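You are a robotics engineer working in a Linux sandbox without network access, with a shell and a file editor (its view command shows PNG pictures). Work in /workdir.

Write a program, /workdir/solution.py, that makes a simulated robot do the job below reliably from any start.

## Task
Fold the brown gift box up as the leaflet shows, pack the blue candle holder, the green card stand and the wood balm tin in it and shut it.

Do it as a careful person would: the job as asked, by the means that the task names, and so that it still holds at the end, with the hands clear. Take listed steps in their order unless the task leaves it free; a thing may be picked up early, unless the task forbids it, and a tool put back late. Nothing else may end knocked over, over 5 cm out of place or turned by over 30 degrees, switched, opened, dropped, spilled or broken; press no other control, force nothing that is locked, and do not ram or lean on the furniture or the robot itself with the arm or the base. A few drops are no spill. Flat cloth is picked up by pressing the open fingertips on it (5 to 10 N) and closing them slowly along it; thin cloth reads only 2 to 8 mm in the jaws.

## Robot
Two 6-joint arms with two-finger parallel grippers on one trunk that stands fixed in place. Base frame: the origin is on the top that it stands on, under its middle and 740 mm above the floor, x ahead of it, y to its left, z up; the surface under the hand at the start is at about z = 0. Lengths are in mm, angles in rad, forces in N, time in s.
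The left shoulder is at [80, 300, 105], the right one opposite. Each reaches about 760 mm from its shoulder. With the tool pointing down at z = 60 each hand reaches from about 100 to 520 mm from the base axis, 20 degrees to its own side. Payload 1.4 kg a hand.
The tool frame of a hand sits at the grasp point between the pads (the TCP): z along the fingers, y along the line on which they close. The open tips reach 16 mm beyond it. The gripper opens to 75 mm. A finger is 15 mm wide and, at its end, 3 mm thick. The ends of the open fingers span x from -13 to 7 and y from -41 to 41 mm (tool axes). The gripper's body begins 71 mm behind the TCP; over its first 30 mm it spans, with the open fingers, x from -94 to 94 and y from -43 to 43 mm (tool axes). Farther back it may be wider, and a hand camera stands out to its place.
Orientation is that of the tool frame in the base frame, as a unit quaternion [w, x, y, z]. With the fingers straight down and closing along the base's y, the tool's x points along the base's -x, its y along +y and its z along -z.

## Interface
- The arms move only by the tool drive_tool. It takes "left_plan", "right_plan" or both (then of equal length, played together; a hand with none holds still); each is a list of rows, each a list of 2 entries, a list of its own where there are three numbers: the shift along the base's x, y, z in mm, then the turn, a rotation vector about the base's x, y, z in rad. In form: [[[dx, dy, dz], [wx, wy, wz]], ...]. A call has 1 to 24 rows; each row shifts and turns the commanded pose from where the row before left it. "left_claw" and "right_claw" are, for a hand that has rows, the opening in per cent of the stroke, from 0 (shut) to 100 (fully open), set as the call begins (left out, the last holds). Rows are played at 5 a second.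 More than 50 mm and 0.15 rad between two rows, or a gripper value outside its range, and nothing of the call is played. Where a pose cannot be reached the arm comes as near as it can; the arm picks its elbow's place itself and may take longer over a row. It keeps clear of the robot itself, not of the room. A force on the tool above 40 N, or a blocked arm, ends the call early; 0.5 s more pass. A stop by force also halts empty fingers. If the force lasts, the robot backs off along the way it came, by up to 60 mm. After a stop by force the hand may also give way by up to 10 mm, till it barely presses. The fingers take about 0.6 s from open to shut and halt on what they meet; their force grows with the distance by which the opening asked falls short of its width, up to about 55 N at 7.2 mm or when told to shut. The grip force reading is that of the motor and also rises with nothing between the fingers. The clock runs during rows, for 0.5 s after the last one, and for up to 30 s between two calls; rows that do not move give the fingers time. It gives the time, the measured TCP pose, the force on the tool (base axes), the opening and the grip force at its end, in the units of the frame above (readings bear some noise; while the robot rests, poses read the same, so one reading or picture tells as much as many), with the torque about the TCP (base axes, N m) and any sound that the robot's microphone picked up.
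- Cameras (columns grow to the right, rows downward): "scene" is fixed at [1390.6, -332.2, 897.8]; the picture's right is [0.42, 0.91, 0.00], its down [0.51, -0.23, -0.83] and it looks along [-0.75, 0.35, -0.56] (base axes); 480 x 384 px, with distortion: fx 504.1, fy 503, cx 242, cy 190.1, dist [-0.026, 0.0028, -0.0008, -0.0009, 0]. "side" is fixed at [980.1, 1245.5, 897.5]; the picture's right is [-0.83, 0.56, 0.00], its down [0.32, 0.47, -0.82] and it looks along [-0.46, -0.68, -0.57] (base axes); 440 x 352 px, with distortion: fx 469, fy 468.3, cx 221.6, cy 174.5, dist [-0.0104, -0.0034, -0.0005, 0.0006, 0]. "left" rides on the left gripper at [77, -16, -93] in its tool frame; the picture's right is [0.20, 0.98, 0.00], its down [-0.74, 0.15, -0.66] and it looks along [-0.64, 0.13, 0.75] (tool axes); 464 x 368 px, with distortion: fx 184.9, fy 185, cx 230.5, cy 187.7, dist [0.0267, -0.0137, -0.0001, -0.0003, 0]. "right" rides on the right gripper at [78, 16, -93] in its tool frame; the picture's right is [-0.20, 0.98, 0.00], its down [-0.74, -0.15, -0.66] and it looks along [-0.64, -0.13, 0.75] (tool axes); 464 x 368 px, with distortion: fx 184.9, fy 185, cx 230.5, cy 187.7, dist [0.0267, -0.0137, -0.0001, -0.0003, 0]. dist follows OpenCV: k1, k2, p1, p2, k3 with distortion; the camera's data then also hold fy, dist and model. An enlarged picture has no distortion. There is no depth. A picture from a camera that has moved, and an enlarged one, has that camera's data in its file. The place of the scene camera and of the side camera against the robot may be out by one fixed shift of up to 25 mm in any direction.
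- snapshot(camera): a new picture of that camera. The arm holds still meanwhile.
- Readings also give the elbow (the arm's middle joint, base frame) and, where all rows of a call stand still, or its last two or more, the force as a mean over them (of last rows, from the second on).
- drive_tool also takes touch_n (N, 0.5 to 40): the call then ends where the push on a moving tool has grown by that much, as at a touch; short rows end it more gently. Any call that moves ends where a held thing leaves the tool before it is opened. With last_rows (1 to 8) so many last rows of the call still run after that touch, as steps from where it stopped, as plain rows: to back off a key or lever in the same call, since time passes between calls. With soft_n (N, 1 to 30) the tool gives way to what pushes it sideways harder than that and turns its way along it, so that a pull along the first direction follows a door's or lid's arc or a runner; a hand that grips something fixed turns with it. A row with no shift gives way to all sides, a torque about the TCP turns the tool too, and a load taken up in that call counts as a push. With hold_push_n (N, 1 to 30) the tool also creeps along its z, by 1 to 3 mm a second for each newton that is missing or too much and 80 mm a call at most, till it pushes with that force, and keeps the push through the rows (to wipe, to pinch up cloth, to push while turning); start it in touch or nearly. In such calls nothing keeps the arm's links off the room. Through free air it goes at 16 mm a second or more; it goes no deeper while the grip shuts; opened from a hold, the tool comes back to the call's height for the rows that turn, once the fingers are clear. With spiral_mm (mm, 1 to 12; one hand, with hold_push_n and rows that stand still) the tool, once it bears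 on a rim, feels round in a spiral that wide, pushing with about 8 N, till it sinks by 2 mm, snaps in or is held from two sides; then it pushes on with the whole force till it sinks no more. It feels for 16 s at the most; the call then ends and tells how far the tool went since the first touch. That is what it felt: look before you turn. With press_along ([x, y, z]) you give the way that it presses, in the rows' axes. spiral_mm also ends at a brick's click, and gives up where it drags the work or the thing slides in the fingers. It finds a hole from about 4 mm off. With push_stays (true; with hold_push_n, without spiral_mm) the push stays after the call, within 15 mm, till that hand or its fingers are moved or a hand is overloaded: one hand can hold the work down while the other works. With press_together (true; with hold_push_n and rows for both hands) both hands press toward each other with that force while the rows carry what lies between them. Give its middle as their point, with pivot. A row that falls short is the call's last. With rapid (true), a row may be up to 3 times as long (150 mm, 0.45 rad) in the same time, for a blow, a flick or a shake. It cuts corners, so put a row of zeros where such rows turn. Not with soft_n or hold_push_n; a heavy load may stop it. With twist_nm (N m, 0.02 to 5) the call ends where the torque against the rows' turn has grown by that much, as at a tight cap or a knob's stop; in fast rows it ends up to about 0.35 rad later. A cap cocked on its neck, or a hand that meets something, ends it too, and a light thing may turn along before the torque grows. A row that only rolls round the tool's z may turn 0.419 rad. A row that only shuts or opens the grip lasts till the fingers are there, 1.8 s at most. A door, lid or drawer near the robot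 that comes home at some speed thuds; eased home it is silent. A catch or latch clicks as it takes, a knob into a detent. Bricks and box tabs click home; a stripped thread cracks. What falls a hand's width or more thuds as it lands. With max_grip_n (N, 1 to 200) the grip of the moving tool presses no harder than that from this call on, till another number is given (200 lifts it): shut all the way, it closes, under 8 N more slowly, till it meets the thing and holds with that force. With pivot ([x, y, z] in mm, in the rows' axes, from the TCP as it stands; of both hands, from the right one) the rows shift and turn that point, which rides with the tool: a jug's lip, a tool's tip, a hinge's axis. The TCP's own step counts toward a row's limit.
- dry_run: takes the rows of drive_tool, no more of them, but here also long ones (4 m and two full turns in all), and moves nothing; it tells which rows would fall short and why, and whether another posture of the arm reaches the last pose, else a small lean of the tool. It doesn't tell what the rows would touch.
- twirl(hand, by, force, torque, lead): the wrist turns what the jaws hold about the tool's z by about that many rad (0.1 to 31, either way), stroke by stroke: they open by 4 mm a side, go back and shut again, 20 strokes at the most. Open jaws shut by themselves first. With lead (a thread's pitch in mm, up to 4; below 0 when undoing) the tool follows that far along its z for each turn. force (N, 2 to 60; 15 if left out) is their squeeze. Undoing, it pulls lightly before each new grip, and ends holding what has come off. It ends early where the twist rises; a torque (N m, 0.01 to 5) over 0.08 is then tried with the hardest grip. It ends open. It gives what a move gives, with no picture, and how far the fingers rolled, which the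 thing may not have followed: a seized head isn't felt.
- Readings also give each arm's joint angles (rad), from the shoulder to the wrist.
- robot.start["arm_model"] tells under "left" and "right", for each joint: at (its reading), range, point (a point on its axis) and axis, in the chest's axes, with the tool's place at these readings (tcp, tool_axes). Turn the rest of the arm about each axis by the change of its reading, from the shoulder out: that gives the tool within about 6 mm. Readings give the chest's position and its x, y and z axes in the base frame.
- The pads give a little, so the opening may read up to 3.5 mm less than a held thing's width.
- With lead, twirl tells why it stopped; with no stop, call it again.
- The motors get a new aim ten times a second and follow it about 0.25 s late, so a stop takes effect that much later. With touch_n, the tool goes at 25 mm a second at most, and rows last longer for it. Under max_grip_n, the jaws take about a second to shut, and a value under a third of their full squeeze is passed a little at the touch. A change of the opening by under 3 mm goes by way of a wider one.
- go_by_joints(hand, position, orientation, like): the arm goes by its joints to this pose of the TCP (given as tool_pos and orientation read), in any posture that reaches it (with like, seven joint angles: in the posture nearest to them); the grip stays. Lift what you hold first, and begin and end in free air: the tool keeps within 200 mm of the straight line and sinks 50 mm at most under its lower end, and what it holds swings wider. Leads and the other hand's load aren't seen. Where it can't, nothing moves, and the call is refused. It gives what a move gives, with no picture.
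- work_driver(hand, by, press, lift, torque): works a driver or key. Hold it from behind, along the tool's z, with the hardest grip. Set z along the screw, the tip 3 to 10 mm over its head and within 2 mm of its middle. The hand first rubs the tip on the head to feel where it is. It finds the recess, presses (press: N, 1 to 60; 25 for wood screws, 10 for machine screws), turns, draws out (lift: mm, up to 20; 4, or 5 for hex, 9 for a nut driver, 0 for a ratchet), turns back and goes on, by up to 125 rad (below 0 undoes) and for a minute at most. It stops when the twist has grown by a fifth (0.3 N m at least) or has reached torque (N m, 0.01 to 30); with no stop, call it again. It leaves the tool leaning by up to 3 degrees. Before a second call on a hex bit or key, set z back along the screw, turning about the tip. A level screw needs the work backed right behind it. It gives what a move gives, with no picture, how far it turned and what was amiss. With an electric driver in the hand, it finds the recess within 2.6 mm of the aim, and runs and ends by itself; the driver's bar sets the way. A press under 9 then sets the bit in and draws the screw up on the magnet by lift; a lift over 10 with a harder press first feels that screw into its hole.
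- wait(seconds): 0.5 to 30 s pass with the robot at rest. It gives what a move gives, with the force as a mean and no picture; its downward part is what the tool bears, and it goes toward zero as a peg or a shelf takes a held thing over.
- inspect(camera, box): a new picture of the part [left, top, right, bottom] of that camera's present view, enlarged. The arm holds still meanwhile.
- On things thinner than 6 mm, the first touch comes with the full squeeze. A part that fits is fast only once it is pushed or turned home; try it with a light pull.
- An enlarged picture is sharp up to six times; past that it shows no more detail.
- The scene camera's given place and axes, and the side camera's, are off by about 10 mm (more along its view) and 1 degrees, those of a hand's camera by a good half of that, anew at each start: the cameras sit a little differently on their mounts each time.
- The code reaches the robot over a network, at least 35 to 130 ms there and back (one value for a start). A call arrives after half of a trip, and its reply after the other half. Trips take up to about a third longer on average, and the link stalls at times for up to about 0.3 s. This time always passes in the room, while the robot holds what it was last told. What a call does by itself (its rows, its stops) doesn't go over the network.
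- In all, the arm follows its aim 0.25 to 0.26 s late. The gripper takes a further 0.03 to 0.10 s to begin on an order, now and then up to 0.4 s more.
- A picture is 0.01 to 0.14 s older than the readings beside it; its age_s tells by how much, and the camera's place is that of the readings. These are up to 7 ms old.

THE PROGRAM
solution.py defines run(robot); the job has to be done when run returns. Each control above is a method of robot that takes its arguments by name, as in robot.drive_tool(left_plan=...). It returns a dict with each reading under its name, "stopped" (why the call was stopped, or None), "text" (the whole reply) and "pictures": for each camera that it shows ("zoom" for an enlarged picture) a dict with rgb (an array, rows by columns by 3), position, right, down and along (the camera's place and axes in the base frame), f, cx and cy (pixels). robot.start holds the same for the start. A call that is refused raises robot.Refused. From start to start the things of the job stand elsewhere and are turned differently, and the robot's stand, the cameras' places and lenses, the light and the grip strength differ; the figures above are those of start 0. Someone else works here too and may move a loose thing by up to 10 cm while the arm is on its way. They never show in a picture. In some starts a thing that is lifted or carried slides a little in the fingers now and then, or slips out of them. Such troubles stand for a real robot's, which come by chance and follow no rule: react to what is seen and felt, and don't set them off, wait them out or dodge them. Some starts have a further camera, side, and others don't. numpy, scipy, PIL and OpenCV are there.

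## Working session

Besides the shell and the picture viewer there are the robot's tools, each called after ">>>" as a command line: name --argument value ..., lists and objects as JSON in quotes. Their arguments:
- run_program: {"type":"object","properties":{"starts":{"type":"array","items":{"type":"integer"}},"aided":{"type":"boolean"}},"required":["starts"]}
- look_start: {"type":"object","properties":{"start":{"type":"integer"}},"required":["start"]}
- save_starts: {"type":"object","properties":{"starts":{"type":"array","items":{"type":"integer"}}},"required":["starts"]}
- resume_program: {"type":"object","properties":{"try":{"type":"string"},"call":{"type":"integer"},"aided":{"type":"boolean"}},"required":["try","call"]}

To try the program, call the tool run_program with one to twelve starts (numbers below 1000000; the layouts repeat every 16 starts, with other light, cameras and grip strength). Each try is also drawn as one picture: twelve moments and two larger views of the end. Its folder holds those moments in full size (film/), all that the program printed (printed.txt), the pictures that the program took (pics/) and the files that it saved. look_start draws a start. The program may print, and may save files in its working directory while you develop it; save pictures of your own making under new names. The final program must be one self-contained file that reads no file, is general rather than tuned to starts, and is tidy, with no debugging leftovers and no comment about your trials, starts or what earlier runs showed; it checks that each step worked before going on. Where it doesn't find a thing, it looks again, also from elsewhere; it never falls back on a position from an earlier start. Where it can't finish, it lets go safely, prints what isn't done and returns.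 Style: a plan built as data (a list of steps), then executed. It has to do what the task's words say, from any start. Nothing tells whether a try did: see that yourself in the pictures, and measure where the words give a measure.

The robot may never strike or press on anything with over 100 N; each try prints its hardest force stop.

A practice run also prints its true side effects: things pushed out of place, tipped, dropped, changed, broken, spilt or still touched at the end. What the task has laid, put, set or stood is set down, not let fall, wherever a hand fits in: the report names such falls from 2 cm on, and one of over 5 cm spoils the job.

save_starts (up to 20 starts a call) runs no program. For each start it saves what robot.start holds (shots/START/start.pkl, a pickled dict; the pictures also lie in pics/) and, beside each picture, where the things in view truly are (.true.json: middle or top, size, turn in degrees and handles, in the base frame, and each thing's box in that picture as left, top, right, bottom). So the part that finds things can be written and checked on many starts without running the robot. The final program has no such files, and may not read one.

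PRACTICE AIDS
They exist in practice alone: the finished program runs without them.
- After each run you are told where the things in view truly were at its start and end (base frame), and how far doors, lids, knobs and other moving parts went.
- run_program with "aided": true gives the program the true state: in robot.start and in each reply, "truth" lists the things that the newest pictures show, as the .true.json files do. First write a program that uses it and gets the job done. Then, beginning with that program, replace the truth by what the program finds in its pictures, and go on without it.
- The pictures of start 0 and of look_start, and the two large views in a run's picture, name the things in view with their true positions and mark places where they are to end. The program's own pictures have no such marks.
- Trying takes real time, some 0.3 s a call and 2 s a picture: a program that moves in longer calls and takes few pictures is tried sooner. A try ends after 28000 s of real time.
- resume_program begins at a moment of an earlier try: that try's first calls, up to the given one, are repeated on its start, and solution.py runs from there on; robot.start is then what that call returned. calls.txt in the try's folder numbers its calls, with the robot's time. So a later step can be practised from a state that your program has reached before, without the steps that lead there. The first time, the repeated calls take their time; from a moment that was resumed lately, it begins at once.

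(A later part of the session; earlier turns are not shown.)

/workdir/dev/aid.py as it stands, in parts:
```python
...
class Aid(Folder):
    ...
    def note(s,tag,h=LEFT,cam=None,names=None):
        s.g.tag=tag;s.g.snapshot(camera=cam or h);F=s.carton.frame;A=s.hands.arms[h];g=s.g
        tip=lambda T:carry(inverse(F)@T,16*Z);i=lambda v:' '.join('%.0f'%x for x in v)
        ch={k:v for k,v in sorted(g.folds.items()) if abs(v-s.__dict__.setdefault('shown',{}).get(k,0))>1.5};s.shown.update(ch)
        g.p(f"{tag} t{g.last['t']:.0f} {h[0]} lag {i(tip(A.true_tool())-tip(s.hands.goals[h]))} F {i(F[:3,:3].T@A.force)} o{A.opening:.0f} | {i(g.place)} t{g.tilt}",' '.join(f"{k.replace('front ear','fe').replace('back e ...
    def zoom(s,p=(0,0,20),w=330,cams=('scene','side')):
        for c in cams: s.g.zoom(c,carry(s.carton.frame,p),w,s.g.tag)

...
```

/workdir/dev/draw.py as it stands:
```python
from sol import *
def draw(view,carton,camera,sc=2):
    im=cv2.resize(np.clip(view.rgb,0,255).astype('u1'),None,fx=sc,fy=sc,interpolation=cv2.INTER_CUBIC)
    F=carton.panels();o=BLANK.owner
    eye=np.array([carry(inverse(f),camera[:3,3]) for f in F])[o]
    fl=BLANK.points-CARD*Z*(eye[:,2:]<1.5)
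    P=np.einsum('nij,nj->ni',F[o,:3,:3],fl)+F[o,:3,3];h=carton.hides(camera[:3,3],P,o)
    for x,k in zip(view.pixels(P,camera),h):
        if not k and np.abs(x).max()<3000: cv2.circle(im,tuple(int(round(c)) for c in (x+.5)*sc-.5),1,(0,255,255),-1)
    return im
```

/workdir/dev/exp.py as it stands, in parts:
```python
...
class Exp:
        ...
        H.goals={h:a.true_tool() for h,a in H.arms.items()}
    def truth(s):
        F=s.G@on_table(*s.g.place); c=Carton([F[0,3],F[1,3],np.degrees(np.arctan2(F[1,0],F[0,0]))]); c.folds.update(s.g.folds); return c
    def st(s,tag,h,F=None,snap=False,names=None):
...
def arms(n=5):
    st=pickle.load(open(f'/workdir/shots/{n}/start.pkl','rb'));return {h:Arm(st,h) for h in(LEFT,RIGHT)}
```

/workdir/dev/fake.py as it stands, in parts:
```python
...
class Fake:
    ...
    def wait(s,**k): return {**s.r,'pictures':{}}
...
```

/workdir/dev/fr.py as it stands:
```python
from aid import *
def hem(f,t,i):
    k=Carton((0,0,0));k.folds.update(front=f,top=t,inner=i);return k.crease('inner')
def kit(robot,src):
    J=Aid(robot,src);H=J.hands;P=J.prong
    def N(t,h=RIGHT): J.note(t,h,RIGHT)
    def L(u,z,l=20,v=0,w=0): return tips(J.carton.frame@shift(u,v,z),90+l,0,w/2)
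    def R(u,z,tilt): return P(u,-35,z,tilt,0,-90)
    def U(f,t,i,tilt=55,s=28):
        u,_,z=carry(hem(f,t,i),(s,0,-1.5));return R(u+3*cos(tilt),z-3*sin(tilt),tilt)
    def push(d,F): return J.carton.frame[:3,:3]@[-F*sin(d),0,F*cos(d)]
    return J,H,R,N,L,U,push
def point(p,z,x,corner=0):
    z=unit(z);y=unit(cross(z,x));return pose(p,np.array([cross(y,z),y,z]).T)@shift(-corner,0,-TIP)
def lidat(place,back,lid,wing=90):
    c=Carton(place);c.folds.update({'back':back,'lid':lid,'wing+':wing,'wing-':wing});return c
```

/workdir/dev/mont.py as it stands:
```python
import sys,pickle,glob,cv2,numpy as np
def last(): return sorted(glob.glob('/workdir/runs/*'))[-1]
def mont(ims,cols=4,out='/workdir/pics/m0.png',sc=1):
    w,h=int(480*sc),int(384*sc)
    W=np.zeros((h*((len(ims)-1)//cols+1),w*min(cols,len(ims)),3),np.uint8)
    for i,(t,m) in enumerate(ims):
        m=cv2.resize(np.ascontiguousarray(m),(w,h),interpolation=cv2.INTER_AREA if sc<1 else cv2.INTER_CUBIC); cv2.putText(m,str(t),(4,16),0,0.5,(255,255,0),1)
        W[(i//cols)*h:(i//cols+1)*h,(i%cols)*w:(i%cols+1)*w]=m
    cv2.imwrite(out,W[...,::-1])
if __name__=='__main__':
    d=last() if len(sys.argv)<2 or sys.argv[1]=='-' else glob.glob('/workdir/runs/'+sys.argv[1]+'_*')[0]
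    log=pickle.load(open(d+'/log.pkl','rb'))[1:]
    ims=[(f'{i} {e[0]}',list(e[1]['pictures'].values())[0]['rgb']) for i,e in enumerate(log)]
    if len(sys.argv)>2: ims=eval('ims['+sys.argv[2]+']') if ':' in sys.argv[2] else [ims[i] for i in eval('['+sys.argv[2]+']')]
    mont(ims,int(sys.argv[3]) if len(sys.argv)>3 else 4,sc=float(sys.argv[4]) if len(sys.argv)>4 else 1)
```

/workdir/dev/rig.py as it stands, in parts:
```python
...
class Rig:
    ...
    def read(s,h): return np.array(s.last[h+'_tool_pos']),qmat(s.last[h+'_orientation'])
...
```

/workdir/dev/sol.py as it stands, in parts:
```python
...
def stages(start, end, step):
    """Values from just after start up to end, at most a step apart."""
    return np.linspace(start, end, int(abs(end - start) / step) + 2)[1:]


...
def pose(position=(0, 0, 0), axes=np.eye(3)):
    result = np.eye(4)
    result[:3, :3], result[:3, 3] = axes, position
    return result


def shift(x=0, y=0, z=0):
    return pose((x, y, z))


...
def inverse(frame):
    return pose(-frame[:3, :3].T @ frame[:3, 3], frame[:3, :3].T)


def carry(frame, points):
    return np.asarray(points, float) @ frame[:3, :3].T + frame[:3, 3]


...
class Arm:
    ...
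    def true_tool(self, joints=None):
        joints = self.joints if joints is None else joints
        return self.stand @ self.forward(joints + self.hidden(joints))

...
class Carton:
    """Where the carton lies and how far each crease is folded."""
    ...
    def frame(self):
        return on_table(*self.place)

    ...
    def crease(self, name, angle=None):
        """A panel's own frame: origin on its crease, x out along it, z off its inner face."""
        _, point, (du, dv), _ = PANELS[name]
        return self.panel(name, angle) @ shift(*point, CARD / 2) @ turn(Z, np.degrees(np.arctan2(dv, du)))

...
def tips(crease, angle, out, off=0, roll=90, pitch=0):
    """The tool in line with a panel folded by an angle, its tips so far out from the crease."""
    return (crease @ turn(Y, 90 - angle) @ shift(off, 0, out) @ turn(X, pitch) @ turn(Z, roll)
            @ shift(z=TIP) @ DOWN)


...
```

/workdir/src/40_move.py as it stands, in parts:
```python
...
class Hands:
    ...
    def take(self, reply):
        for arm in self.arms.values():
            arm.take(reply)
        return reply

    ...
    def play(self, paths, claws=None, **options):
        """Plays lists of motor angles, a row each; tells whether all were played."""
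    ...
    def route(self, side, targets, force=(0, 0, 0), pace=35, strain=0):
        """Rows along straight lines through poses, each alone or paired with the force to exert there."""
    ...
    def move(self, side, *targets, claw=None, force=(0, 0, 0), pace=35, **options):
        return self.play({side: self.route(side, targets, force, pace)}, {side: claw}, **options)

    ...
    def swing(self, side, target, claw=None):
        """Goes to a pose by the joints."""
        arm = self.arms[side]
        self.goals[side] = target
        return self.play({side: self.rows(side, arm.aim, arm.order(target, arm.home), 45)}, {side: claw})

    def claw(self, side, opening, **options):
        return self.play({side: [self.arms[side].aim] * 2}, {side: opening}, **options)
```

View /workdir/pics/m0.png

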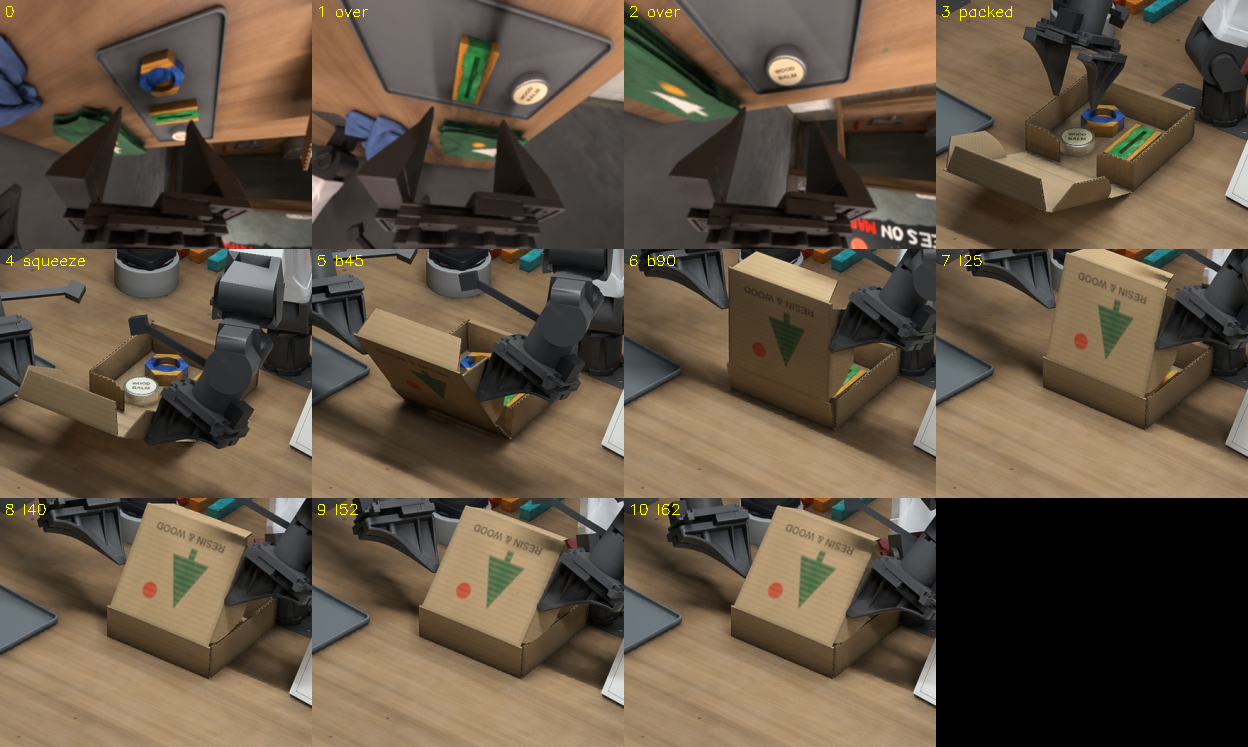

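```bash
cd /workdir; grep -n "" runs/059_start5/calls.txt | sed -n '/64[67]\.[0-9] s/,/658\.[0-9] s/p' | cut -d: -f2 | cut -c1-40 | head -22; python3 - <<'E'
import sys; sys.path.insert(0,'/workdir/dev')
from fr import *
from mont import mont
st=pickle.load(open('shots/5/start.pkl','rb'));V,G=pickle.load(open(key(st),'rb'));A={h:Arm.__new__(Arm) for h in V}
for h in V: vars(A[h]).update(V[h])
log=pickle.load(open('/workdir/runs/059_start5/log.pkl','rb'))[5:]
for e in log:
    c=Carton(e[3]);c.folds.update(e[4]);o=[]
    for h,w in((LEFT,'wing-'),(RIGHT,'wing+')):
        A[h].take(e[2]);T=inverse(G@c.crease(w))@A[h].true_tool();o+=[carry(T,(5*(h==LEFT),0,16)),T[:3,2]]
    print(e[0],e[4]['back'],e[4]['lid'],*o)
cv2.imwrite('pics/m0.png',np.hstack([cv2.resize(e[1]['pictures']['zoom']['rgb'],None,fx=1.3,fy=1.3) for e in log[:2]])[...,::-1])
E
```

```text
608 646.0 s drive_tool
609 647.2 s drive_tool
610 647.2 s snapshot
611 647.3 s inspect
612 647.4 s snapshot
613 647.5 s snapshot
614 650.5 s drive_tool
615 653.0 s drive_tool
616 654.4 s drive_tool
617 656.8 s drive_tool
618 656.9 s inspect
619 657.0 s snapshot
620 657.0 s snapshot
621 659.5 s drive_tool
622 659.5 s inspect
623 659.6 s snapshot
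624 663.5 s drive_tool
625 663.6 s inspect
626 663.6 s snapshot
627 665.7 s drive_tool
628 665.7 s inspect
629 665.8 s snapshot
squeeze 30.4 2.0 [ -1.4 -16.6  -0.7] [-1.   0.2  0.1] [ 3.8 16.2 -3.3] [-0.9 -0.   0.4]
b45 49.9 4.9 [  3.  -19.2   1.6] [-0.9  0.5  0.1] [ 7.8 18.1 -4.4] [-0.8 -0.3  0.4]
b90 78.2 11.5 [ -0.7 -13.6   0.9] [-0.5  0.9  0.2] [ 1.4 11.5 -4.6] [-0.5 -0.7  0.5]
l25 90.5 17.2 [-0.3 -1.5  1.4] [-0.2  0.9  0.3] [ 1.1 -3.3 -4.5] [-0.3 -0.8  0.6]
l40 90.5 34.1 [0.1 9.  2.1] [0.1 0.9 0.3] [  4.1 -13.   -4.3] [-0.  -0.8  0.6]
l52 90.5 40.8 [ 1.4 15.6  2.1] [0.1 0.9 0.4] [ 14.5 -21.6  -3.9] [ 0.1 -0.8  0.6]
l62 90.5 40.7 [ 2.7 26.2  2.8] [0.1 0.9 0.4] [ 27.4 -28.8  -4.3] [ 0.1 -0.8  0.6]
```

View /workdir/pics/m0.png

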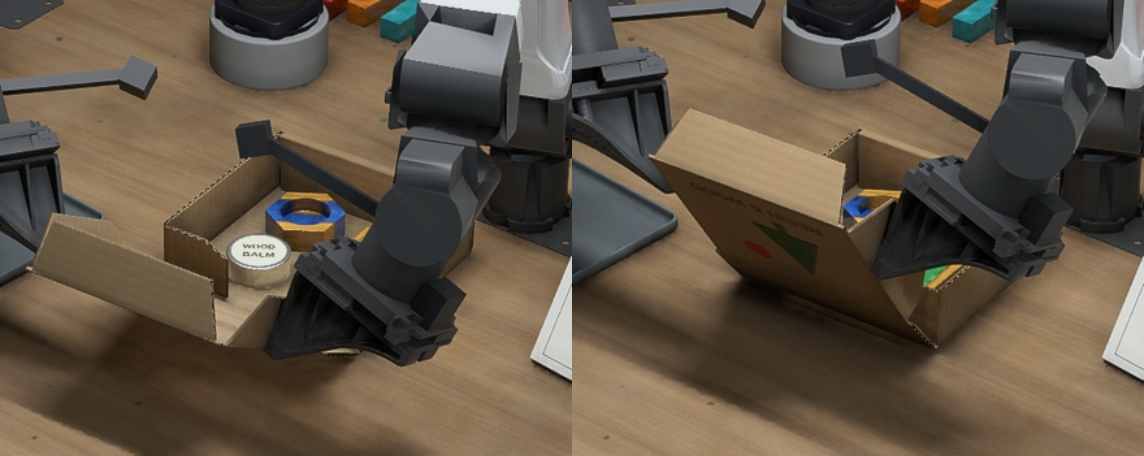

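```bash
cd /workdir
cat > solution.py <<'E'
import sys; sys.path.insert(0,'/workdir/dev')
from fr import *
@guarded
def run(robot):
    J,H,R,N0,L,U,push=kit(robot,'059_start5')
    def N(t,h=LEFT,z='side'):
        J.g.tag=t
        if z: J.zoom((-20,0,70),360,(z,))
        J.note(t,h,'scene');J.g.log.pop()
    b0=J.carton.folds['back']
    def G(b,out=16): return tips(lidat(J.carton.place,b,b/20).crease('wing-',0)@shift(y=10),72,out,0,-90,25)
    H.swing(LEFT,G(b0,60),claw=28);H.move(LEFT,G(b0),pace=15);H.claw(LEFT,0);H.wait()
    H.move(LEFT,*[G(b) for b in stages(b0,84,5)],force=(0,0,-1.5));N('up');J.carton=J.E.truth()
    def K(c,v=60,d=2): return point(carry(c.crease('lid'),(92,-v,d)),c.crease('lid')[:3,:3]@(-sin(20),cos(20),0),-c.crease('lid')[:3,0])
    c=J.carton;M=c.frame[:3,:3]
    H.swing(RIGHT,K(c,135,11),claw=40);H.move(RIGHT,K(c,100,11));H.move(RIGHT,K(c,60,11),pace=8);N('in',RIGHT,'scene')
    H.move(RIGHT,K(c,60,2),claw=0,pace=4);H.wait();N('clamp',RIGHT,'scene')
    H.claw(LEFT,28);H.move(LEFT,G(84,55));N('alone',RIGHT,0);c=J.carton=J.E.truth();M=c.frame[:3,:3];P=c.place
    hold=inverse(c.crease('lid'))@H.arms[RIGHT].true_tool();J.g.p(hold[:3,3],hold[2,:3]*57)
    def C(b,l): return shift(z=-1)@lidat(P,b,l).crease('lid')@hold
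    def W(l,w=102,out=0): return point(carry(lidat(P,90,l,w).crease('wing-'),(30,-10,-1.5-out)),M@(-.3,.4,-1),M@(0,1,0),5)
    def Fl(l,w=104,out=0): return point(carry(lidat(P,90,l).crease('flap',w),(22,0,-1.5-out)),M@(-.55,0,-1),M@(0,-1,0))@shift(y=3)
    b0,l0=c.folds['back'],c.folds['lid']
    H.move(RIGHT,C(90,l0),*[C(90,l) for l in stages(l0,28,4)]);N('l28',RIGHT)
    H.swing(LEFT,shift(z=30)@W(28,55,20),claw=0);H.move(LEFT,W(28,55,8))
    def both(ls,f,F): H.play({LEFT:H.route(LEFT,[f(l) for l in ls],M@F,8),RIGHT:H.route(RIGHT,[C(90,l) for l in ls],-M@F,8)})
    both([28],W,(0,2.5,0));N('wing in');both(stages(28,52,2.5),W,(0,2.5,0));N('l52')
    H.move(LEFT,W(52,70,15),shift(z=90)@W(52,70,15));H.move(RIGHT,*[C(90,l) for l in stages(52,66,4)]);N('l66',RIGHT)
    H.swing(LEFT,shift(z=50)@Fl(66,50,15));H.move(LEFT,Fl(66,50,8),Fl(66,75));both([66],Fl,(-2.5,0,0));N('flap in');both(stages(66,79,2),Fl,(-2.5,0,0));N('l79')
    def T(l,up=0): return point(carry(lidat(P,90,l).crease('lid'),(135,0,-1.5-up)),M@(-.2,0,-1),M@(0,-1,0))
    H.move(LEFT,Fl(79,90,12),shift(z=40)@Fl(79,90,12),T(79,15));H.move(LEFT,T(79),force=(0,0,-1),pace=6);N('held')
    H.claw(RIGHT,14);H.move(RIGHT,H.goals[RIGHT]@shift(z=-45),pace=10);N('out')
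    H.move(LEFT,T(90),force=(0,0,-8),pace=5);N('shut');H.move(LEFT,T(90,10),T(90,70),pace=10);N('free');H.wait(10);N('10s')
E
python3 dev/fake.py 059_start5 648
```

```text
line [18] leaflet 22 motor
line [24] leaflet 22 motor
line [25] leaflet 22 motor
line [25] leaflet 32 body
line [27, 26] leaflet 27 body
line [27, 26] leaflet 1 body
line [28] leaflet -4 body
line [29] leaflet -36 upper
line [29] gap 28 finger finger
line [29] leaflet -36 upper
line [29, 26] gap 17 finger finger
line [29, 26] leaflet 6 upper
line [29, 26] gap 17 finger finger
line [29, 26] leaflet 6 upper
line [31] gap 29 finger finger
line [31] leaflet 8 upper
ok
```

```bash
cd /workdir; sed -i "s/^    b0=J.carton.folds\['back'\]$/    J.move_carton((320,210,-170));b0=J.carton.folds['back']\n    if J.g.last['t']>648 and 'Fake' not in str(robot): J.look()/; s/J.E.truth()/J.E.truth(J.carton)/g" solution.py
python3 - <<'E'
s=open('/workdir/dev/exp.py').read()
s=s.replace("    def truth(s):\n","    def truth(s,planned=None):\n        if planned is not None and 'Fake' in str(s.g.r): return planned\n")
open('/workdir/dev/exp.py','w').write(s)
s=open('/workdir/solution.py').read()
s=s.replace("N('up');","N('up');J.carton.folds['back']=84;")
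open('/workdir/solution.py','w').write(s)
E
python3 dev/fake.py 059_start5 648
```

```text
line [30] gap 27 finger finger
line [30, 27] gap 16 finger finger
line [30, 27] gap 17 finger finger
line [32] gap 28 finger finger
ok
```

```bash
cd /workdir; sed -i "s/(22,0,-1.5-out)/(22,28,-1.5-out)/; s/(135,0,-1.5-up)/(135,25,-1.5-up)/" solution.py; python3 dev/fake.py 059_start5 648
```

```text
ok
```

>>> resume_program --try "059_start5" --call 613 --aided true

```text
start 5: the program ran to its end; ended at 726 s after 72 calls; force stops 0; side effects: carton flap is still touched; picture: runs/060_start5/film.png
truly, at the start (base frame, mm): brown gift box middle [338.0, 247.0, 2.0], turned 113.0 degrees; blue candle holder middle [324.0, -17.0, 14.0], turned 84.0 degrees; brown gift box inside top [336.0, 246.0, 3.0], turned 113.0 degrees; green card stand middle [409.0, -26.0, 14.0], turned 84.0 degrees; wood balm tin middle [494.0, -34.0, 14.0], turned 84.0 degrees; folded green t-shirt middle [455.0, -245.0, 31.0], turned 91.0 degrees; brown gift box front wall middle [436.0, 288.0, 2.0], turned to -0.0 degrees (shut 90.0, open 0.0); folded green t-shirt middle [445.0, -249.0, 10.0], turned 89.0 degrees; brown gift box wall top middle [462.0, 299.0, 2.0], turned to -0.0 degrees (shut 90.0, open 0.0); brown gift box inner wall middle [487.0, 309.0, 2.0], turned to 0.0 degrees (shut 90.0, open 0.0); brown gift box right front ear middle [394.0, 391.0, 2.0], turned to -0.0 degrees (shut 90.0, open 0.0); brown gift box right side middle [295.0, 349.0, 2.0], turned to 0.0 degrees (shut 90.0, open 0.0); brown gift box left front ear middle [480.0, 186.0, 2.0], turned to -0.0 degrees (shut 90.0, open 0.0); brown gift box left side middle [381.0, 144.0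, 2.0], turned to 0.0 degrees (shut 90.0, open 0.0); blue t-shirt middle [208.0, -283.0, 31.0], its own corners (two of the hem, then the upper outer ends) [[285.0, -276.0, 1.0], [213.0, -286.0, 1.0], [157.0, -182.0, 1.0], [262.0, -358.0, 1.0]], the middle of its top edge [123.0, -259.0, 5.0], 20% lying open; brown gift box back wall middle [240.0, 205.0, 2.0], turned to -0.0 degrees (shut 90.0, open 0.0)
truly, at the end (base frame, mm): brown gift box middle [315.0, 221.0, 2.0], turned -99.0 degrees; blue candle holder middle [278.0, 197.0, 13.0], turned 112.0 degrees; brown gift box inside top [316.0, 221.0, 3.0], turned -99.0 degrees; green card stand middle [323.0, 264.0, 13.0], turned 170.0 degrees; wood balm tin middle [345.0, 188.0, 13.0], turned 114.0 degrees; brown gift box lid flap middle [249.0, 232.0, 123.0], turned to 32.6 degrees (shut 90.0, open 0.0); brown gift box right lid wing middle [310.0, 143.0, 73.0], turned to 102.7 degrees (shut 90.0, open 0.0); brown gift box right side middle [300.0, 135.0, 26.0], turned to 89.9 degrees (shut 90.0, open 0.0); brown gift box wall top middle [237.0, 234.0, 50.0], turned to 93.0 degrees (shut 90.0, open 0.0); brown gift box lid middle [334.0, 218.0, 88.0], turned to 67.1 degrees (shut 90.0, open 0.0); brown gift box right front ear middle [228.0, 177.0, 26.0], turned to 89.6 degrees (shut 90.0, open 0.0); brown gift box inner wall middle [241.0, 233.0, 26.0], turned to 86.2 degrees (shut 90.0, open 0.0); brown gift box front wall middle [234.0, 234.0, 26.0], turned to 89.4 degrees (shut 90.0, open 0.0); brown gift box right back ear middle [382.0, 150.0, 26.0], turned to 89.2 degrees (shut 90.0, open 0.0); brown gift box left lid wing middle [347.0, 318.0, 87.0], turned to 7.3 degrees (shut 90.0, open 0.0); brown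 gift box left side middle [329.0, 306.0, 26.0], turned to 89.5 degrees (shut 90.0, open 0.0)
truly, parts that move: brown gift box front wall turns from 90 (shut) to 0 (open) degrees: -0 at the start, -0 to 89.5 on the way, 89.4 at the end; brown gift box wall top turns from 90 (shut) to 0 (open) degrees: -0 at the start, -0 to 93.2 on the way, 93 at the end; brown gift box inner wall turns from 90 (shut) to 0 (open) degrees: 0 at the start, 0 to 86.2 on the way, 86.2 at the end; brown gift box right front ear turns from 90 (shut) to 0 (open) degrees: -0 at the start, -0 to 89.6 on the way, 89.6 at the end; brown gift box right side turns from 90 (shut) to 0 (open) degrees: 0 at the start, 0 to 89.9 on the way, 89.9 at the end; brown gift box left front ear turns from 90 (shut) to 0 (open) degrees: -0 at the start, -0 to -0 on the way, -0 at the end; brown gift box left side turns from 90 (shut) to 0 (open) degrees: 0 at the start, 0 to 89.7 on the way, 89.5 at the end; brown gift box back wall turns from 90 (shut) to 0 (open) degrees: -0 at the start, -0 to 90.7 on the way, 90.6 at the end
```

```bash
cd /workdir; ./o : 4 .65
```

```text
== runs/060_start5
up t668 l lag -4 0 1 F -2 -0 3 o2 | 307 211 -171 t0 back=70 be+=90 be-=90 flap=75 front=89 fe+=90 fe-=90 inner=86 lid=15 side+=90 side-=90 top=93 wing+=69 wing-=73
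in t675 r lag -0 4 -0 F 4 6 -0 o40 | 307 213 -171 t0 wing+=122
clamp t677 r lag 4 1 -1 F 5 4 1 o4 | 301 220 -173 t0 back=67 lid=17 wing+=172 wing-=76
alone t679 r lag 4 1 -1 F 2 1 0 o4 | 301 221 -174 t0 wing-=72
[ 97.9 -81.4   0.2] [-0.6 56.9  2.7]
l28 t681 r lag -12 4 3 F -6 -1 1 o4 | 323 226 -183 t1 back=90 flap=55 lid=25
  !! 683.7 ['stopped in row 9 (left hand): the held thing left the tool; the commanded pose is now the measured one']
wing in t688 l lag 2 5 2 F -1 -2 1 o0 | 322 218 -185 t9 flap=63 lid=32 wing-=56
l52 t691 l lag 4 6 3 F -1 -1 0 o0 | 318 223 -188 t4 lid=50 wing-=46
l66 t694 r lag 3 -3 6 F -0 -1 3 o4 | 318 224 -190 t1 be+=94 lid=64 wing-=22
flap in t702 l lag -6 1 5 F 2 0 2 o0 | 317 222 -190 t2 be+=92 be-=92 flap=78 lid=66 wing-=20
l79 t704 l lag -6 -2 6 F 3 0 5 o0 | 319 222 -190 t0 be+=90 flap=80 lid=75 wing-=7
held t707 l lag -5 -0 3 F -1 0 2 o0 | 315 222 -190 t0 flap=68 lid=82 wing-=3
out t710 l lag -4 0 2 F 0 -0 2 o0 | 314 221 -189 t0 wing+=103
shut t712 l lag -2 1 0 F -1 1 8 o0 | 314 221 -189 t0 flap=-0 lid=92 wing-=-18
free t715 l lag -2 -0 1 F 1 -0 -0 o0 | 315 221 -189 t0 flap=32 lid=67 wing-=7
10s t726 l lag -3 0 1 F 0 -1 0 o0 | 315 221 -189 t0 
real 267
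```

View /workdir/pics/m0.png

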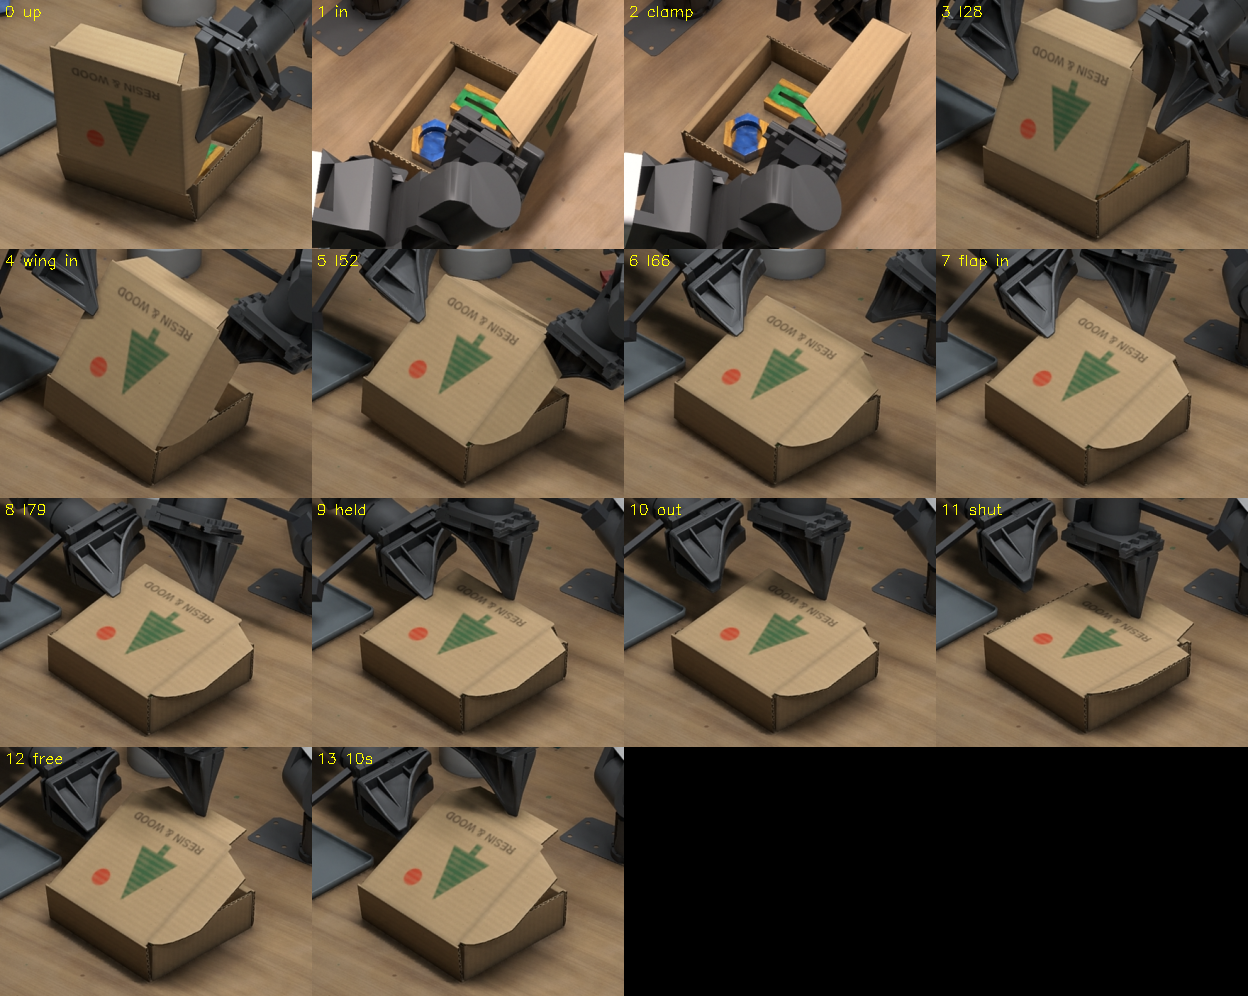

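```bash
cd /workdir; grep -E " 66[78]\.[0-9] s" runs/060_start5/calls.txt; cat > solution.py <<'E'
import sys; sys.path.insert(0,'/workdir/dev')
from fr import *
@guarded
def run(robot):
    J,H,R,N0,L,U,push=kit(robot,'060_start5')
    def N(t,h=LEFT,z='side'):
        J.g.tag=t
        if z: J.zoom((-20,0,70),360,(z,))
        J.note(t,h,'scene');J.g.log.pop();J.carton=J.E.truth(J.carton)
    def K(c,v=60,d=2): return point(carry(c.crease('lid'),(86,-v,d)),c.crease('lid')[:3,:3]@(-sin(12),cos(12),0),-c.crease('lid')[:3,0])
    c=J.carton;M=c.frame[:3,:3]
    H.swing(RIGHT,K(c,135,11),claw=40);H.move(RIGHT,K(c,100,11));H.move(RIGHT,K(c,62,11),pace=8);H.move(RIGHT,K(c,48,5),claw=24,pace=4)
    H.move(RIGHT,K(c,46,3),claw=0,pace=4);H.wait();N('clamp',RIGHT,0)
    def at(b,l,w=90): return lidat(J.carton.place,b,l,w)
    def C(b,l): return shift(z=-1)@at(b,l).crease('lid')@hold
    def W(l,w=102,out=0): return point(carry(at(90,l,w).crease('wing-'),(30,-10,-1.5-out)),M@(-.3,.4,-1),M@(0,1,0),5)
    def Fl(l,w=104,out=0): return point(carry(at(90,l).crease('flap',w),(22,28,-1.5-out)),M@(-.55,0,-1),M@(0,-1,0))@shift(y=3)
    def again(b,l):
        if 'Fake' in str(robot): J.carton=at(b,l)
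        h=inverse(J.carton.crease('lid'))@H.arms[RIGHT].true_tool();J.g.p('   hold',carry(h,16*Z),h[:3,2]*57);return h
    H.claw(LEFT,28);H.move(LEFT,H.goals[LEFT]@shift(z=-40));H.move(LEFT,pose(M@(0,-65,20))@H.goals[LEFT],claw=0);H.swing(LEFT,shift(z=10)@W(28,55,22));N('alone',RIGHT);hold=again(70,15)
    b0,l0=J.carton.folds['back'],J.carton.folds['lid']
    H.move(RIGHT,*[C(b0+(90-b0)*k,l0+(28-l0)*k) for k in stages(0,1,.12)]);N('l28',RIGHT);hold=again(90,28)
    H.move(LEFT,W(28,55,8))
    def both(ls,f,F): H.play({LEFT:H.route(LEFT,[f(l) for l in ls],M@F,8),RIGHT:H.route(RIGHT,[C(90,l) for l in ls],-M@F,8)})
    both([28],W,(0,2,0));N('wing in');both(stages(28,52,2.5),W,(0,2,0));N('l52')
    H.move(LEFT,W(52,70,15),shift(z=90)@W(52,70,15));H.move(RIGHT,*[C(90,l) for l in stages(52,66,4)]);N('l66',RIGHT);hold=again(90,66)
    H.swing(LEFT,shift(z=50)@Fl(66,50,15));H.move(LEFT,Fl(66,50,8),Fl(66,75));both([66],Fl,(-2,0,0));N('flap in');both(stages(66,79,2),Fl,(-2,0,0));N('l79')
    def T(l,up=0): return point(carry(at(90,l).crease('lid'),(135,25,-1.5-up)),M@(-.2,0,-1),M@(0,-1,0))
    H.move(LEFT,Fl(79,90,12),shift(z=40)@Fl(79,90,12),T(79,15));H.move(LEFT,T(79),force=(0,0,-1),pace=6);N('held',z=0)
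    H.claw(RIGHT,14);H.move(RIGHT,H.goals[RIGHT]@shift(z=-55),pace=10);N('out')
    H.move(LEFT,T(90),force=(0,0,-8),pace=5);N('shut');H.move(LEFT,T(90,10),T(90,90),pace=10);N('free');H.wait(10);N('10s',z=0)
E
python3 dev/fake.py 060_start5 669
```

```text
629 668.5 s drive_tool
630 668.5 s snapshot
631 668.6 s inspect
632 668.7 s snapshot
line [21] leaflet 14 stalk
line [21] leaflet 30 stalk
line [28] leaflet 31 upper
line [30] leaflet 27 upper
ok
```

```bash
cd /workdir; sed -i "s/M@(0,-65,20)/M@(0,-28,10)/" solution.py; python3 dev/fake.py 060_start5 669 | head -3
```

```text
line [28] leaflet 31 upper
line [30] leaflet 27 upper
ok
```

>>> resume_program --try "060_start5" --call 632 --aided true

```text
start 5: the program ran to its end; ended at 733 s after 54 calls; force stops 0; side effects: carton lid is still touched; carton right dust is still touched; picture: runs/061_start5/film.png
truly, at the start (base frame, mm): brown gift box middle [338.0, 247.0, 2.0], turned 113.0 degrees; blue candle holder middle [324.0, -17.0, 14.0], turned 84.0 degrees; brown gift box inside top [336.0, 246.0, 3.0], turned 113.0 degrees; green card stand middle [409.0, -26.0, 14.0], turned 84.0 degrees; wood balm tin middle [494.0, -34.0, 14.0], turned 84.0 degrees; folded green t-shirt middle [455.0, -245.0, 31.0], turned 91.0 degrees; brown gift box front wall middle [436.0, 288.0, 2.0], turned to -0.0 degrees (shut 90.0, open 0.0); folded green t-shirt middle [445.0, -249.0, 10.0], turned 89.0 degrees; brown gift box wall top middle [462.0, 299.0, 2.0], turned to -0.0 degrees (shut 90.0, open 0.0); brown gift box inner wall middle [487.0, 309.0, 2.0], turned to 0.0 degrees (shut 90.0, open 0.0); brown gift box right front ear middle [394.0, 391.0, 2.0], turned to -0.0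 degrees (shut 90.0, open 0.0); brown gift box right side middle [295.0, 349.0, 2.0], turned to 0.0 degrees (shut 90.0, open 0.0); brown gift box left front ear middle [480.0, 186.0, 2.0], turned to -0.0 degrees (shut 90.0, open 0.0); brown gift box left side middle [381.0, 144.0, 2.0], turned to 0.0 degrees (shut 90.0, open 0.0); blue t-shirt middle [208.0, -283.0, 31.0], its own corners (two of the hem, then the upper outer ends) [[285.0, -276.0, 1.0], [213.0, -286.0, 1.0], [157.0, -182.0, 1.0], [262.0, -358.0, 1.0]], the middle of its top edge [123.0, -259.0, 5.0], 20% lying open; brown gift box back wall middle [240.0, 205.0, 2.0], turned to -0.0 degrees (shut 90.0, open 0.0)
truly, at the end (base frame, mm): brown gift box middle [294.0, 177.0, 2.0], turned -87.0 degrees; green card stand middle [295.0, 216.0, 13.0], turned -176.0 degrees; brown gift box right lid wing middle [303.0, 112.0, 59.0], turned to 151.7 degrees (shut 90.0, open 0.0); brown gift box right side middle [300.0, 91.0, 26.0], turned to 91.3 degrees (shut 90.0, open 0.0); brown gift box lid middle [304.0, 177.0, 67.0], turned to 81.5 degrees (shut 90.0, open 0.0); brown gift box right back ear middle [376.0, 123.0, 25.0], turned to 89.7 degrees (shut 90.0, open 0.0); brown gift box lid flap middle [226.0, 173.0, 63.0], turned to 91.8 degrees (shut 90.0, open 0.0); brown gift box wall top middle [216.0, 172.0, 50.0], turned to 93.1 degrees (shut 90.0, open 0.0); brown gift box inner wall middle [220.0, 172.0, 26.0], turned to 86.1 degrees (shut 90.0, open 0.0); brown gift box front wall middle [213.0, 172.0, 26.0], turned to 89.4 degrees (shut 90.0, open 0.0); brown gift box back wall middle [377.0, 182.0, 26.0], turned to 86.3 degrees (shut 90.0, open 0.0); brown gift box left lid wing middle [292.0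, 260.0, 49.0], turned to 87.7 degrees (shut 90.0, open 0.0); brown gift box left side middle [289.0, 263.0, 26.0], turned to 89.5 degrees (shut 90.0, open 0.0); brown gift box left back ear middle [369.0, 241.0, 26.0], turned to 89.3 degrees (shut 90.0, open 0.0); grey order tray middle [409.0, -26.0, 6.0], turned 84.0 degrees; folded green t-shirt middle [455.0, -245.0, 31.0], turned 91.0 degrees
truly, parts that move: brown gift box front wall turns from 90 (shut) to 0 (open) degrees: -0 at the start, -0 to 89.4 on the way, 89.4 at the end; brown gift box wall top turns from 90 (shut) to 0 (open) degrees: -0 at the start, -0 to 93.2 on the way, 93.1 at the end; brown gift box inner wall turns from 90 (shut) to 0 (open) degrees: 0 at the start, 0 to 86.1 on the way, 86.1 at the end; brown gift box right front ear turns from 90 (shut) to 0 (open) degrees: -0 at the start, -0 to -0 on the way, -0 at the end; brown gift box right side turns from 90 (shut) to 0 (open) degrees: 0 at the start, 0 to 91.3 on the way, 91.3 at the end; brown gift box left front ear turns from 90 (shut) to 0 (open) degrees: -0 at the start, -0 to -0 on the way, -0 at the end; brown gift box left side turns from 90 (shut) to 0 (open) degrees: 0 at the start, 0 to 89.7 on the way, 89.5 at the end; brown gift box back wall turns from 90 (shut) to 0 (open) degrees: -0 at the start, -0 to 90.5 on the way, 86.3 at the end
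```

```bash
cd /workdir; ./o : 4 .6
```

```text
== runs/061_start5
clamp t680 r lag 1 3 -1 F 1 6 0 o5 | 302 220 -172 t0 back=66 be+=89 be-=90 flap=75 front=89 fe+=90 fe-=90 inner=86 lid=18 side+=90 side-=90 top=93 wing+=172 wing-=76
alone t687 r lag 3 1 -1 F 0 1 1 o5 | 300 225 -173 t0 lid=16 wing-=72
   hold [ 86.1 -58.3   2.5] [-12.5  55.6   1.7]
l28 t690 r lag 0 -0 1 F -3 -2 -0 o5 | 301 226 -174 t0 back=90 lid=28
   hold [ 86.5 -58.3   2.1] [-11.8  55.7   1.9]
wing in t692 l lag -2 0 1 F -1 -4 -0 o0 | 300 228 -174 t1 wing-=105
l52 t695 l lag -1 1 -1 F -2 -2 0 o0 | 301 228 -175 t0 lid=51
l66 t698 r lag 1 -0 1 F -1 1 2 o5 | 301 229 -175 t0 lid=65 wing-=88
   hold [ 87.3 -59.    3. ] [-12.   55.7   1.6]
flap in t706 l lag 1 -2 1 F 2 0 2 o0 | 303 228 -176 t0 flap=114 lid=67
l79 t708 l lag -1 -1 2 F 2 0 1 o0 | 308 226 -178 t0 lid=78
held t712 l lag -1 0 1 F -2 1 1 o0 | 303 227 -177 t0 flap=97
out t716 l lag -3 2 1 F -1 1 1 o0 | 296 179 -179 t0 back=89 flap=95 wing+=150
shut t719 l lag -7 -30 11 F -2 -7 20 o0 | 295 177 -177 t0 lid=84 wing+=172
free t722 l lag -3 -0 0 F 2 -1 -1 o0 | 294 177 -177 t0 back=86 flap=92 lid=82 wing+=152
10s t733 l lag -3 -0 1 F -0 -1 0 o0 | 294 177 -177 t0 
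real 232
```

View /workdir/pics/m0.png

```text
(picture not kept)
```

```bash
cd /workdir; ls runs | tail -3
grep -E " (69[5-8]|70[6-9]|71[0-2])\.[0-9] s" runs/061_start5/calls.txt
```

```text
059_start5
060_start5
061_start5
657 695.3 s drive_tool
658 695.4 s inspect
659 695.5 s snapshot
660 697.1 s drive_tool
661 698.5 s drive_tool
662 698.5 s inspect
663 698.6 s snapshot
666 706.2 s drive_tool
667 706.3 s inspect
668 706.3 s snapshot
669 708.4 s drive_tool
670 708.4 s inspect
671 708.5 s snapshot
672 710.3 s drive_tool
673 711.5 s drive_tool
674 711.6 s snapshot
675 712.8 s drive_tool
```

```bash
cd /workdir; cat > solution.py <<'E'
import sys; sys.path.insert(0,'/workdir/dev')
from fr import *
@guarded
def run(robot):
    J,H,R,N0,L,U,push=kit(robot,'061_start5')
    def N(t,h=LEFT,z='side'):
        J.g.tag=t
        if z: J.zoom((0,0,50),300,(z,))
        J.note(t,h,'scene');J.g.log.pop();J.carton=J.E.truth(J.carton)
    M=J.carton.frame[:3,:3]
    def at(b,l,w=90): return lidat(J.carton.place,b,l,w)
    def T(l,up=0): return point(carry(at(90,l).crease('lid'),(135,25,-1.5-up)),M@(-.2,0,-1),M@(0,-1,0))
    N('held',z='scene')
    g=shift(z=10)@H.goals[RIGHT];H.move(RIGHT,g,g,claw=32,pace=4,force=(0,0,-1.5));N('open',RIGHT,'scene')
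    H.move(RIGHT,shift(z=-4)@g@shift(z=-15),pace=8,force=(0,0,-1.5));N('15',RIGHT,0)
    H.move(RIGHT,shift(z=-8)@g@shift(z=-30),pace=8,force=(0,0,-1.5));N('30',RIGHT,0)
    H.move(RIGHT,g@shift(z=-60),pace=10);N('out')
    H.move(LEFT,T(90),force=(0,0,-8),pace=5);N('shut');H.move(LEFT,T(90,30),pace=5);H.move(LEFT,T(90,100));N('free');H.wait(10);N('10s')
E
python3 dev/fake.py 061_start5 712
```

```text
line [14] leaflet 29 upper
line [15] leaflet 29 upper
line [16] leaflet 29 upper
line [17] leaflet 29 upper
line [18] leaflet 18 upper
line [18] leaflet 15 upper
line [18] leaflet 15 upper
ok
```

>>> resume_program --try "061_start5" --call 674 --aided true

```text
start 5: the program ran to its end; ended at 736 s after 27 calls; force stops 0; side effects: none; picture: runs/062_start5/film.png
truly, at the start (base frame, mm): brown gift box middle [338.0, 247.0, 2.0], turned 113.0 degrees; blue candle holder middle [324.0, -17.0, 14.0], turned 84.0 degrees; brown gift box inside top [336.0, 246.0, 3.0], turned 113.0 degrees; green card stand middle [409.0, -26.0, 14.0], turned 84.0 degrees; wood balm tin middle [494.0, -34.0, 14.0], turned 84.0 degrees; folded green t-shirt middle [455.0, -245.0, 31.0], turned 91.0 degrees; brown gift box front wall middle [436.0, 288.0, 2.0], turned to -0.0 degrees (shut 90.0, open 0.0); folded green t-shirt middle [445.0, -249.0, 10.0], turned 89.0 degrees; brown gift box wall top middle [462.0, 299.0, 2.0], turned to -0.0 degrees (shut 90.0, open 0.0); brown gift box inner wall middle [487.0, 309.0, 2.0], turned to 0.0 degrees (shut 90.0, open 0.0); brown gift box right front ear middle [394.0, 391.0, 2.0], turned to -0.0 degrees (shut 90.0, open 0.0); brown gift box right side middle [295.0, 349.0, 2.0], turned to 0.0 degrees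 (shut 90.0, open 0.0); brown gift box left front ear middle [480.0, 186.0, 2.0], turned to -0.0 degrees (shut 90.0, open 0.0); brown gift box left side middle [381.0, 144.0, 2.0], turned to 0.0 degrees (shut 90.0, open 0.0); blue t-shirt middle [208.0, -283.0, 31.0], its own corners (two of the hem, then the upper outer ends) [[285.0, -276.0, 1.0], [213.0, -286.0, 1.0], [157.0, -182.0, 1.0], [262.0, -358.0, 1.0]], the middle of its top edge [123.0, -259.0, 5.0], 20% lying open; brown gift box back wall middle [240.0, 205.0, 2.0], turned to -0.0 degrees (shut 90.0, open 0.0)
truly, at the end (base frame, mm): brown gift box middle [302.0, 222.0, 2.0], turned -89.0 degrees; brown gift box right side middle [304.0, 135.0, 26.0], turned to 89.5 degrees (shut 90.0, open 0.0); brown gift box right lid wing middle [305.0, 145.0, 31.0], turned to 103.4 degrees (shut 90.0, open 0.0); brown gift box wall top middle [223.0, 220.0, 50.0], turned to 93.1 degrees (shut 90.0, open 0.0); brown gift box lid middle [306.0, 222.0, 49.0], turned to 90.4 degrees (shut 90.0, open 0.0); brown gift box lid flap middle [230.0, 220.0, 28.0], turned to 89.9 degrees (shut 90.0, open 0.0); brown gift box inner wall middle [227.0, 220.0, 26.0], turned to 86.1 degrees (shut 90.0, open 0.0); brown gift box front wall middle [220.0, 220.0, 26.0], turned to 89.4 degrees (shut 90.0, open 0.0); brown gift box left front ear middle [222.0, 278.0, 26.0], turned to 89.6 degrees (shut 90.0, open 0.0); brown gift box left lid wing middle [301.0, 305.0, 30.0], turned to 87.8 degrees (shut 90.0, open 0.0); brown gift box left side middle [300.0, 309.0, 26.0], turned to 89.5 degrees (shut 90.0, open 0.0); brown gift box back wall middle [383.0, 224.0, 26.0], turned to 90.5 degrees (shut 90.0, open 0.0); grey order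 tray middle [409.0, -26.0, 6.0], turned 84.0 degrees; brown gift box left back ear middle [378.0, 283.0, 26.0], turned to 90.1 degrees (shut 90.0, open 0.0); folded green t-shirt middle [455.0, -245.0, 31.0], turned 91.0 degrees; folded green t-shirt middle [445.0, -249.0, 10.0], turned 89.0 degrees
truly, parts that move: brown gift box front wall turns from 90 (shut) to 0 (open) degrees: -0 at the start, -0 to 89.4 on the way, 89.4 at the end; brown gift box wall top turns from 90 (shut) to 0 (open) degrees: -0 at the start, -0 to 93.1 on the way, 93.1 at the end; brown gift box inner wall turns from 90 (shut) to 0 (open) degrees: 0 at the start, 0 to 86.1 on the way, 86.1 at the end; brown gift box right front ear turns from 90 (shut) to 0 (open) degrees: -0 at the start, -0 to -0 on the way, -0 at the end; brown gift box right side turns from 90 (shut) to 0 (open) degrees: 0 at the start, 0 to 90.6 on the way, 89.5 at the end; brown gift box left front ear turns from 90 (shut) to 0 (open) degrees: -0 at the start, -0 to 89.6 on the way, 89.6 at the end; brown gift box left side turns from 90 (shut) to 0 (open) degrees: 0 at the start, 0 to 89.7 on the way, 89.5 at the end; brown gift box back wall turns from 90 (shut) to 0 (open) degrees: -0 at the start, -0 to 90.5 on the way, 90.5 at the end
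```

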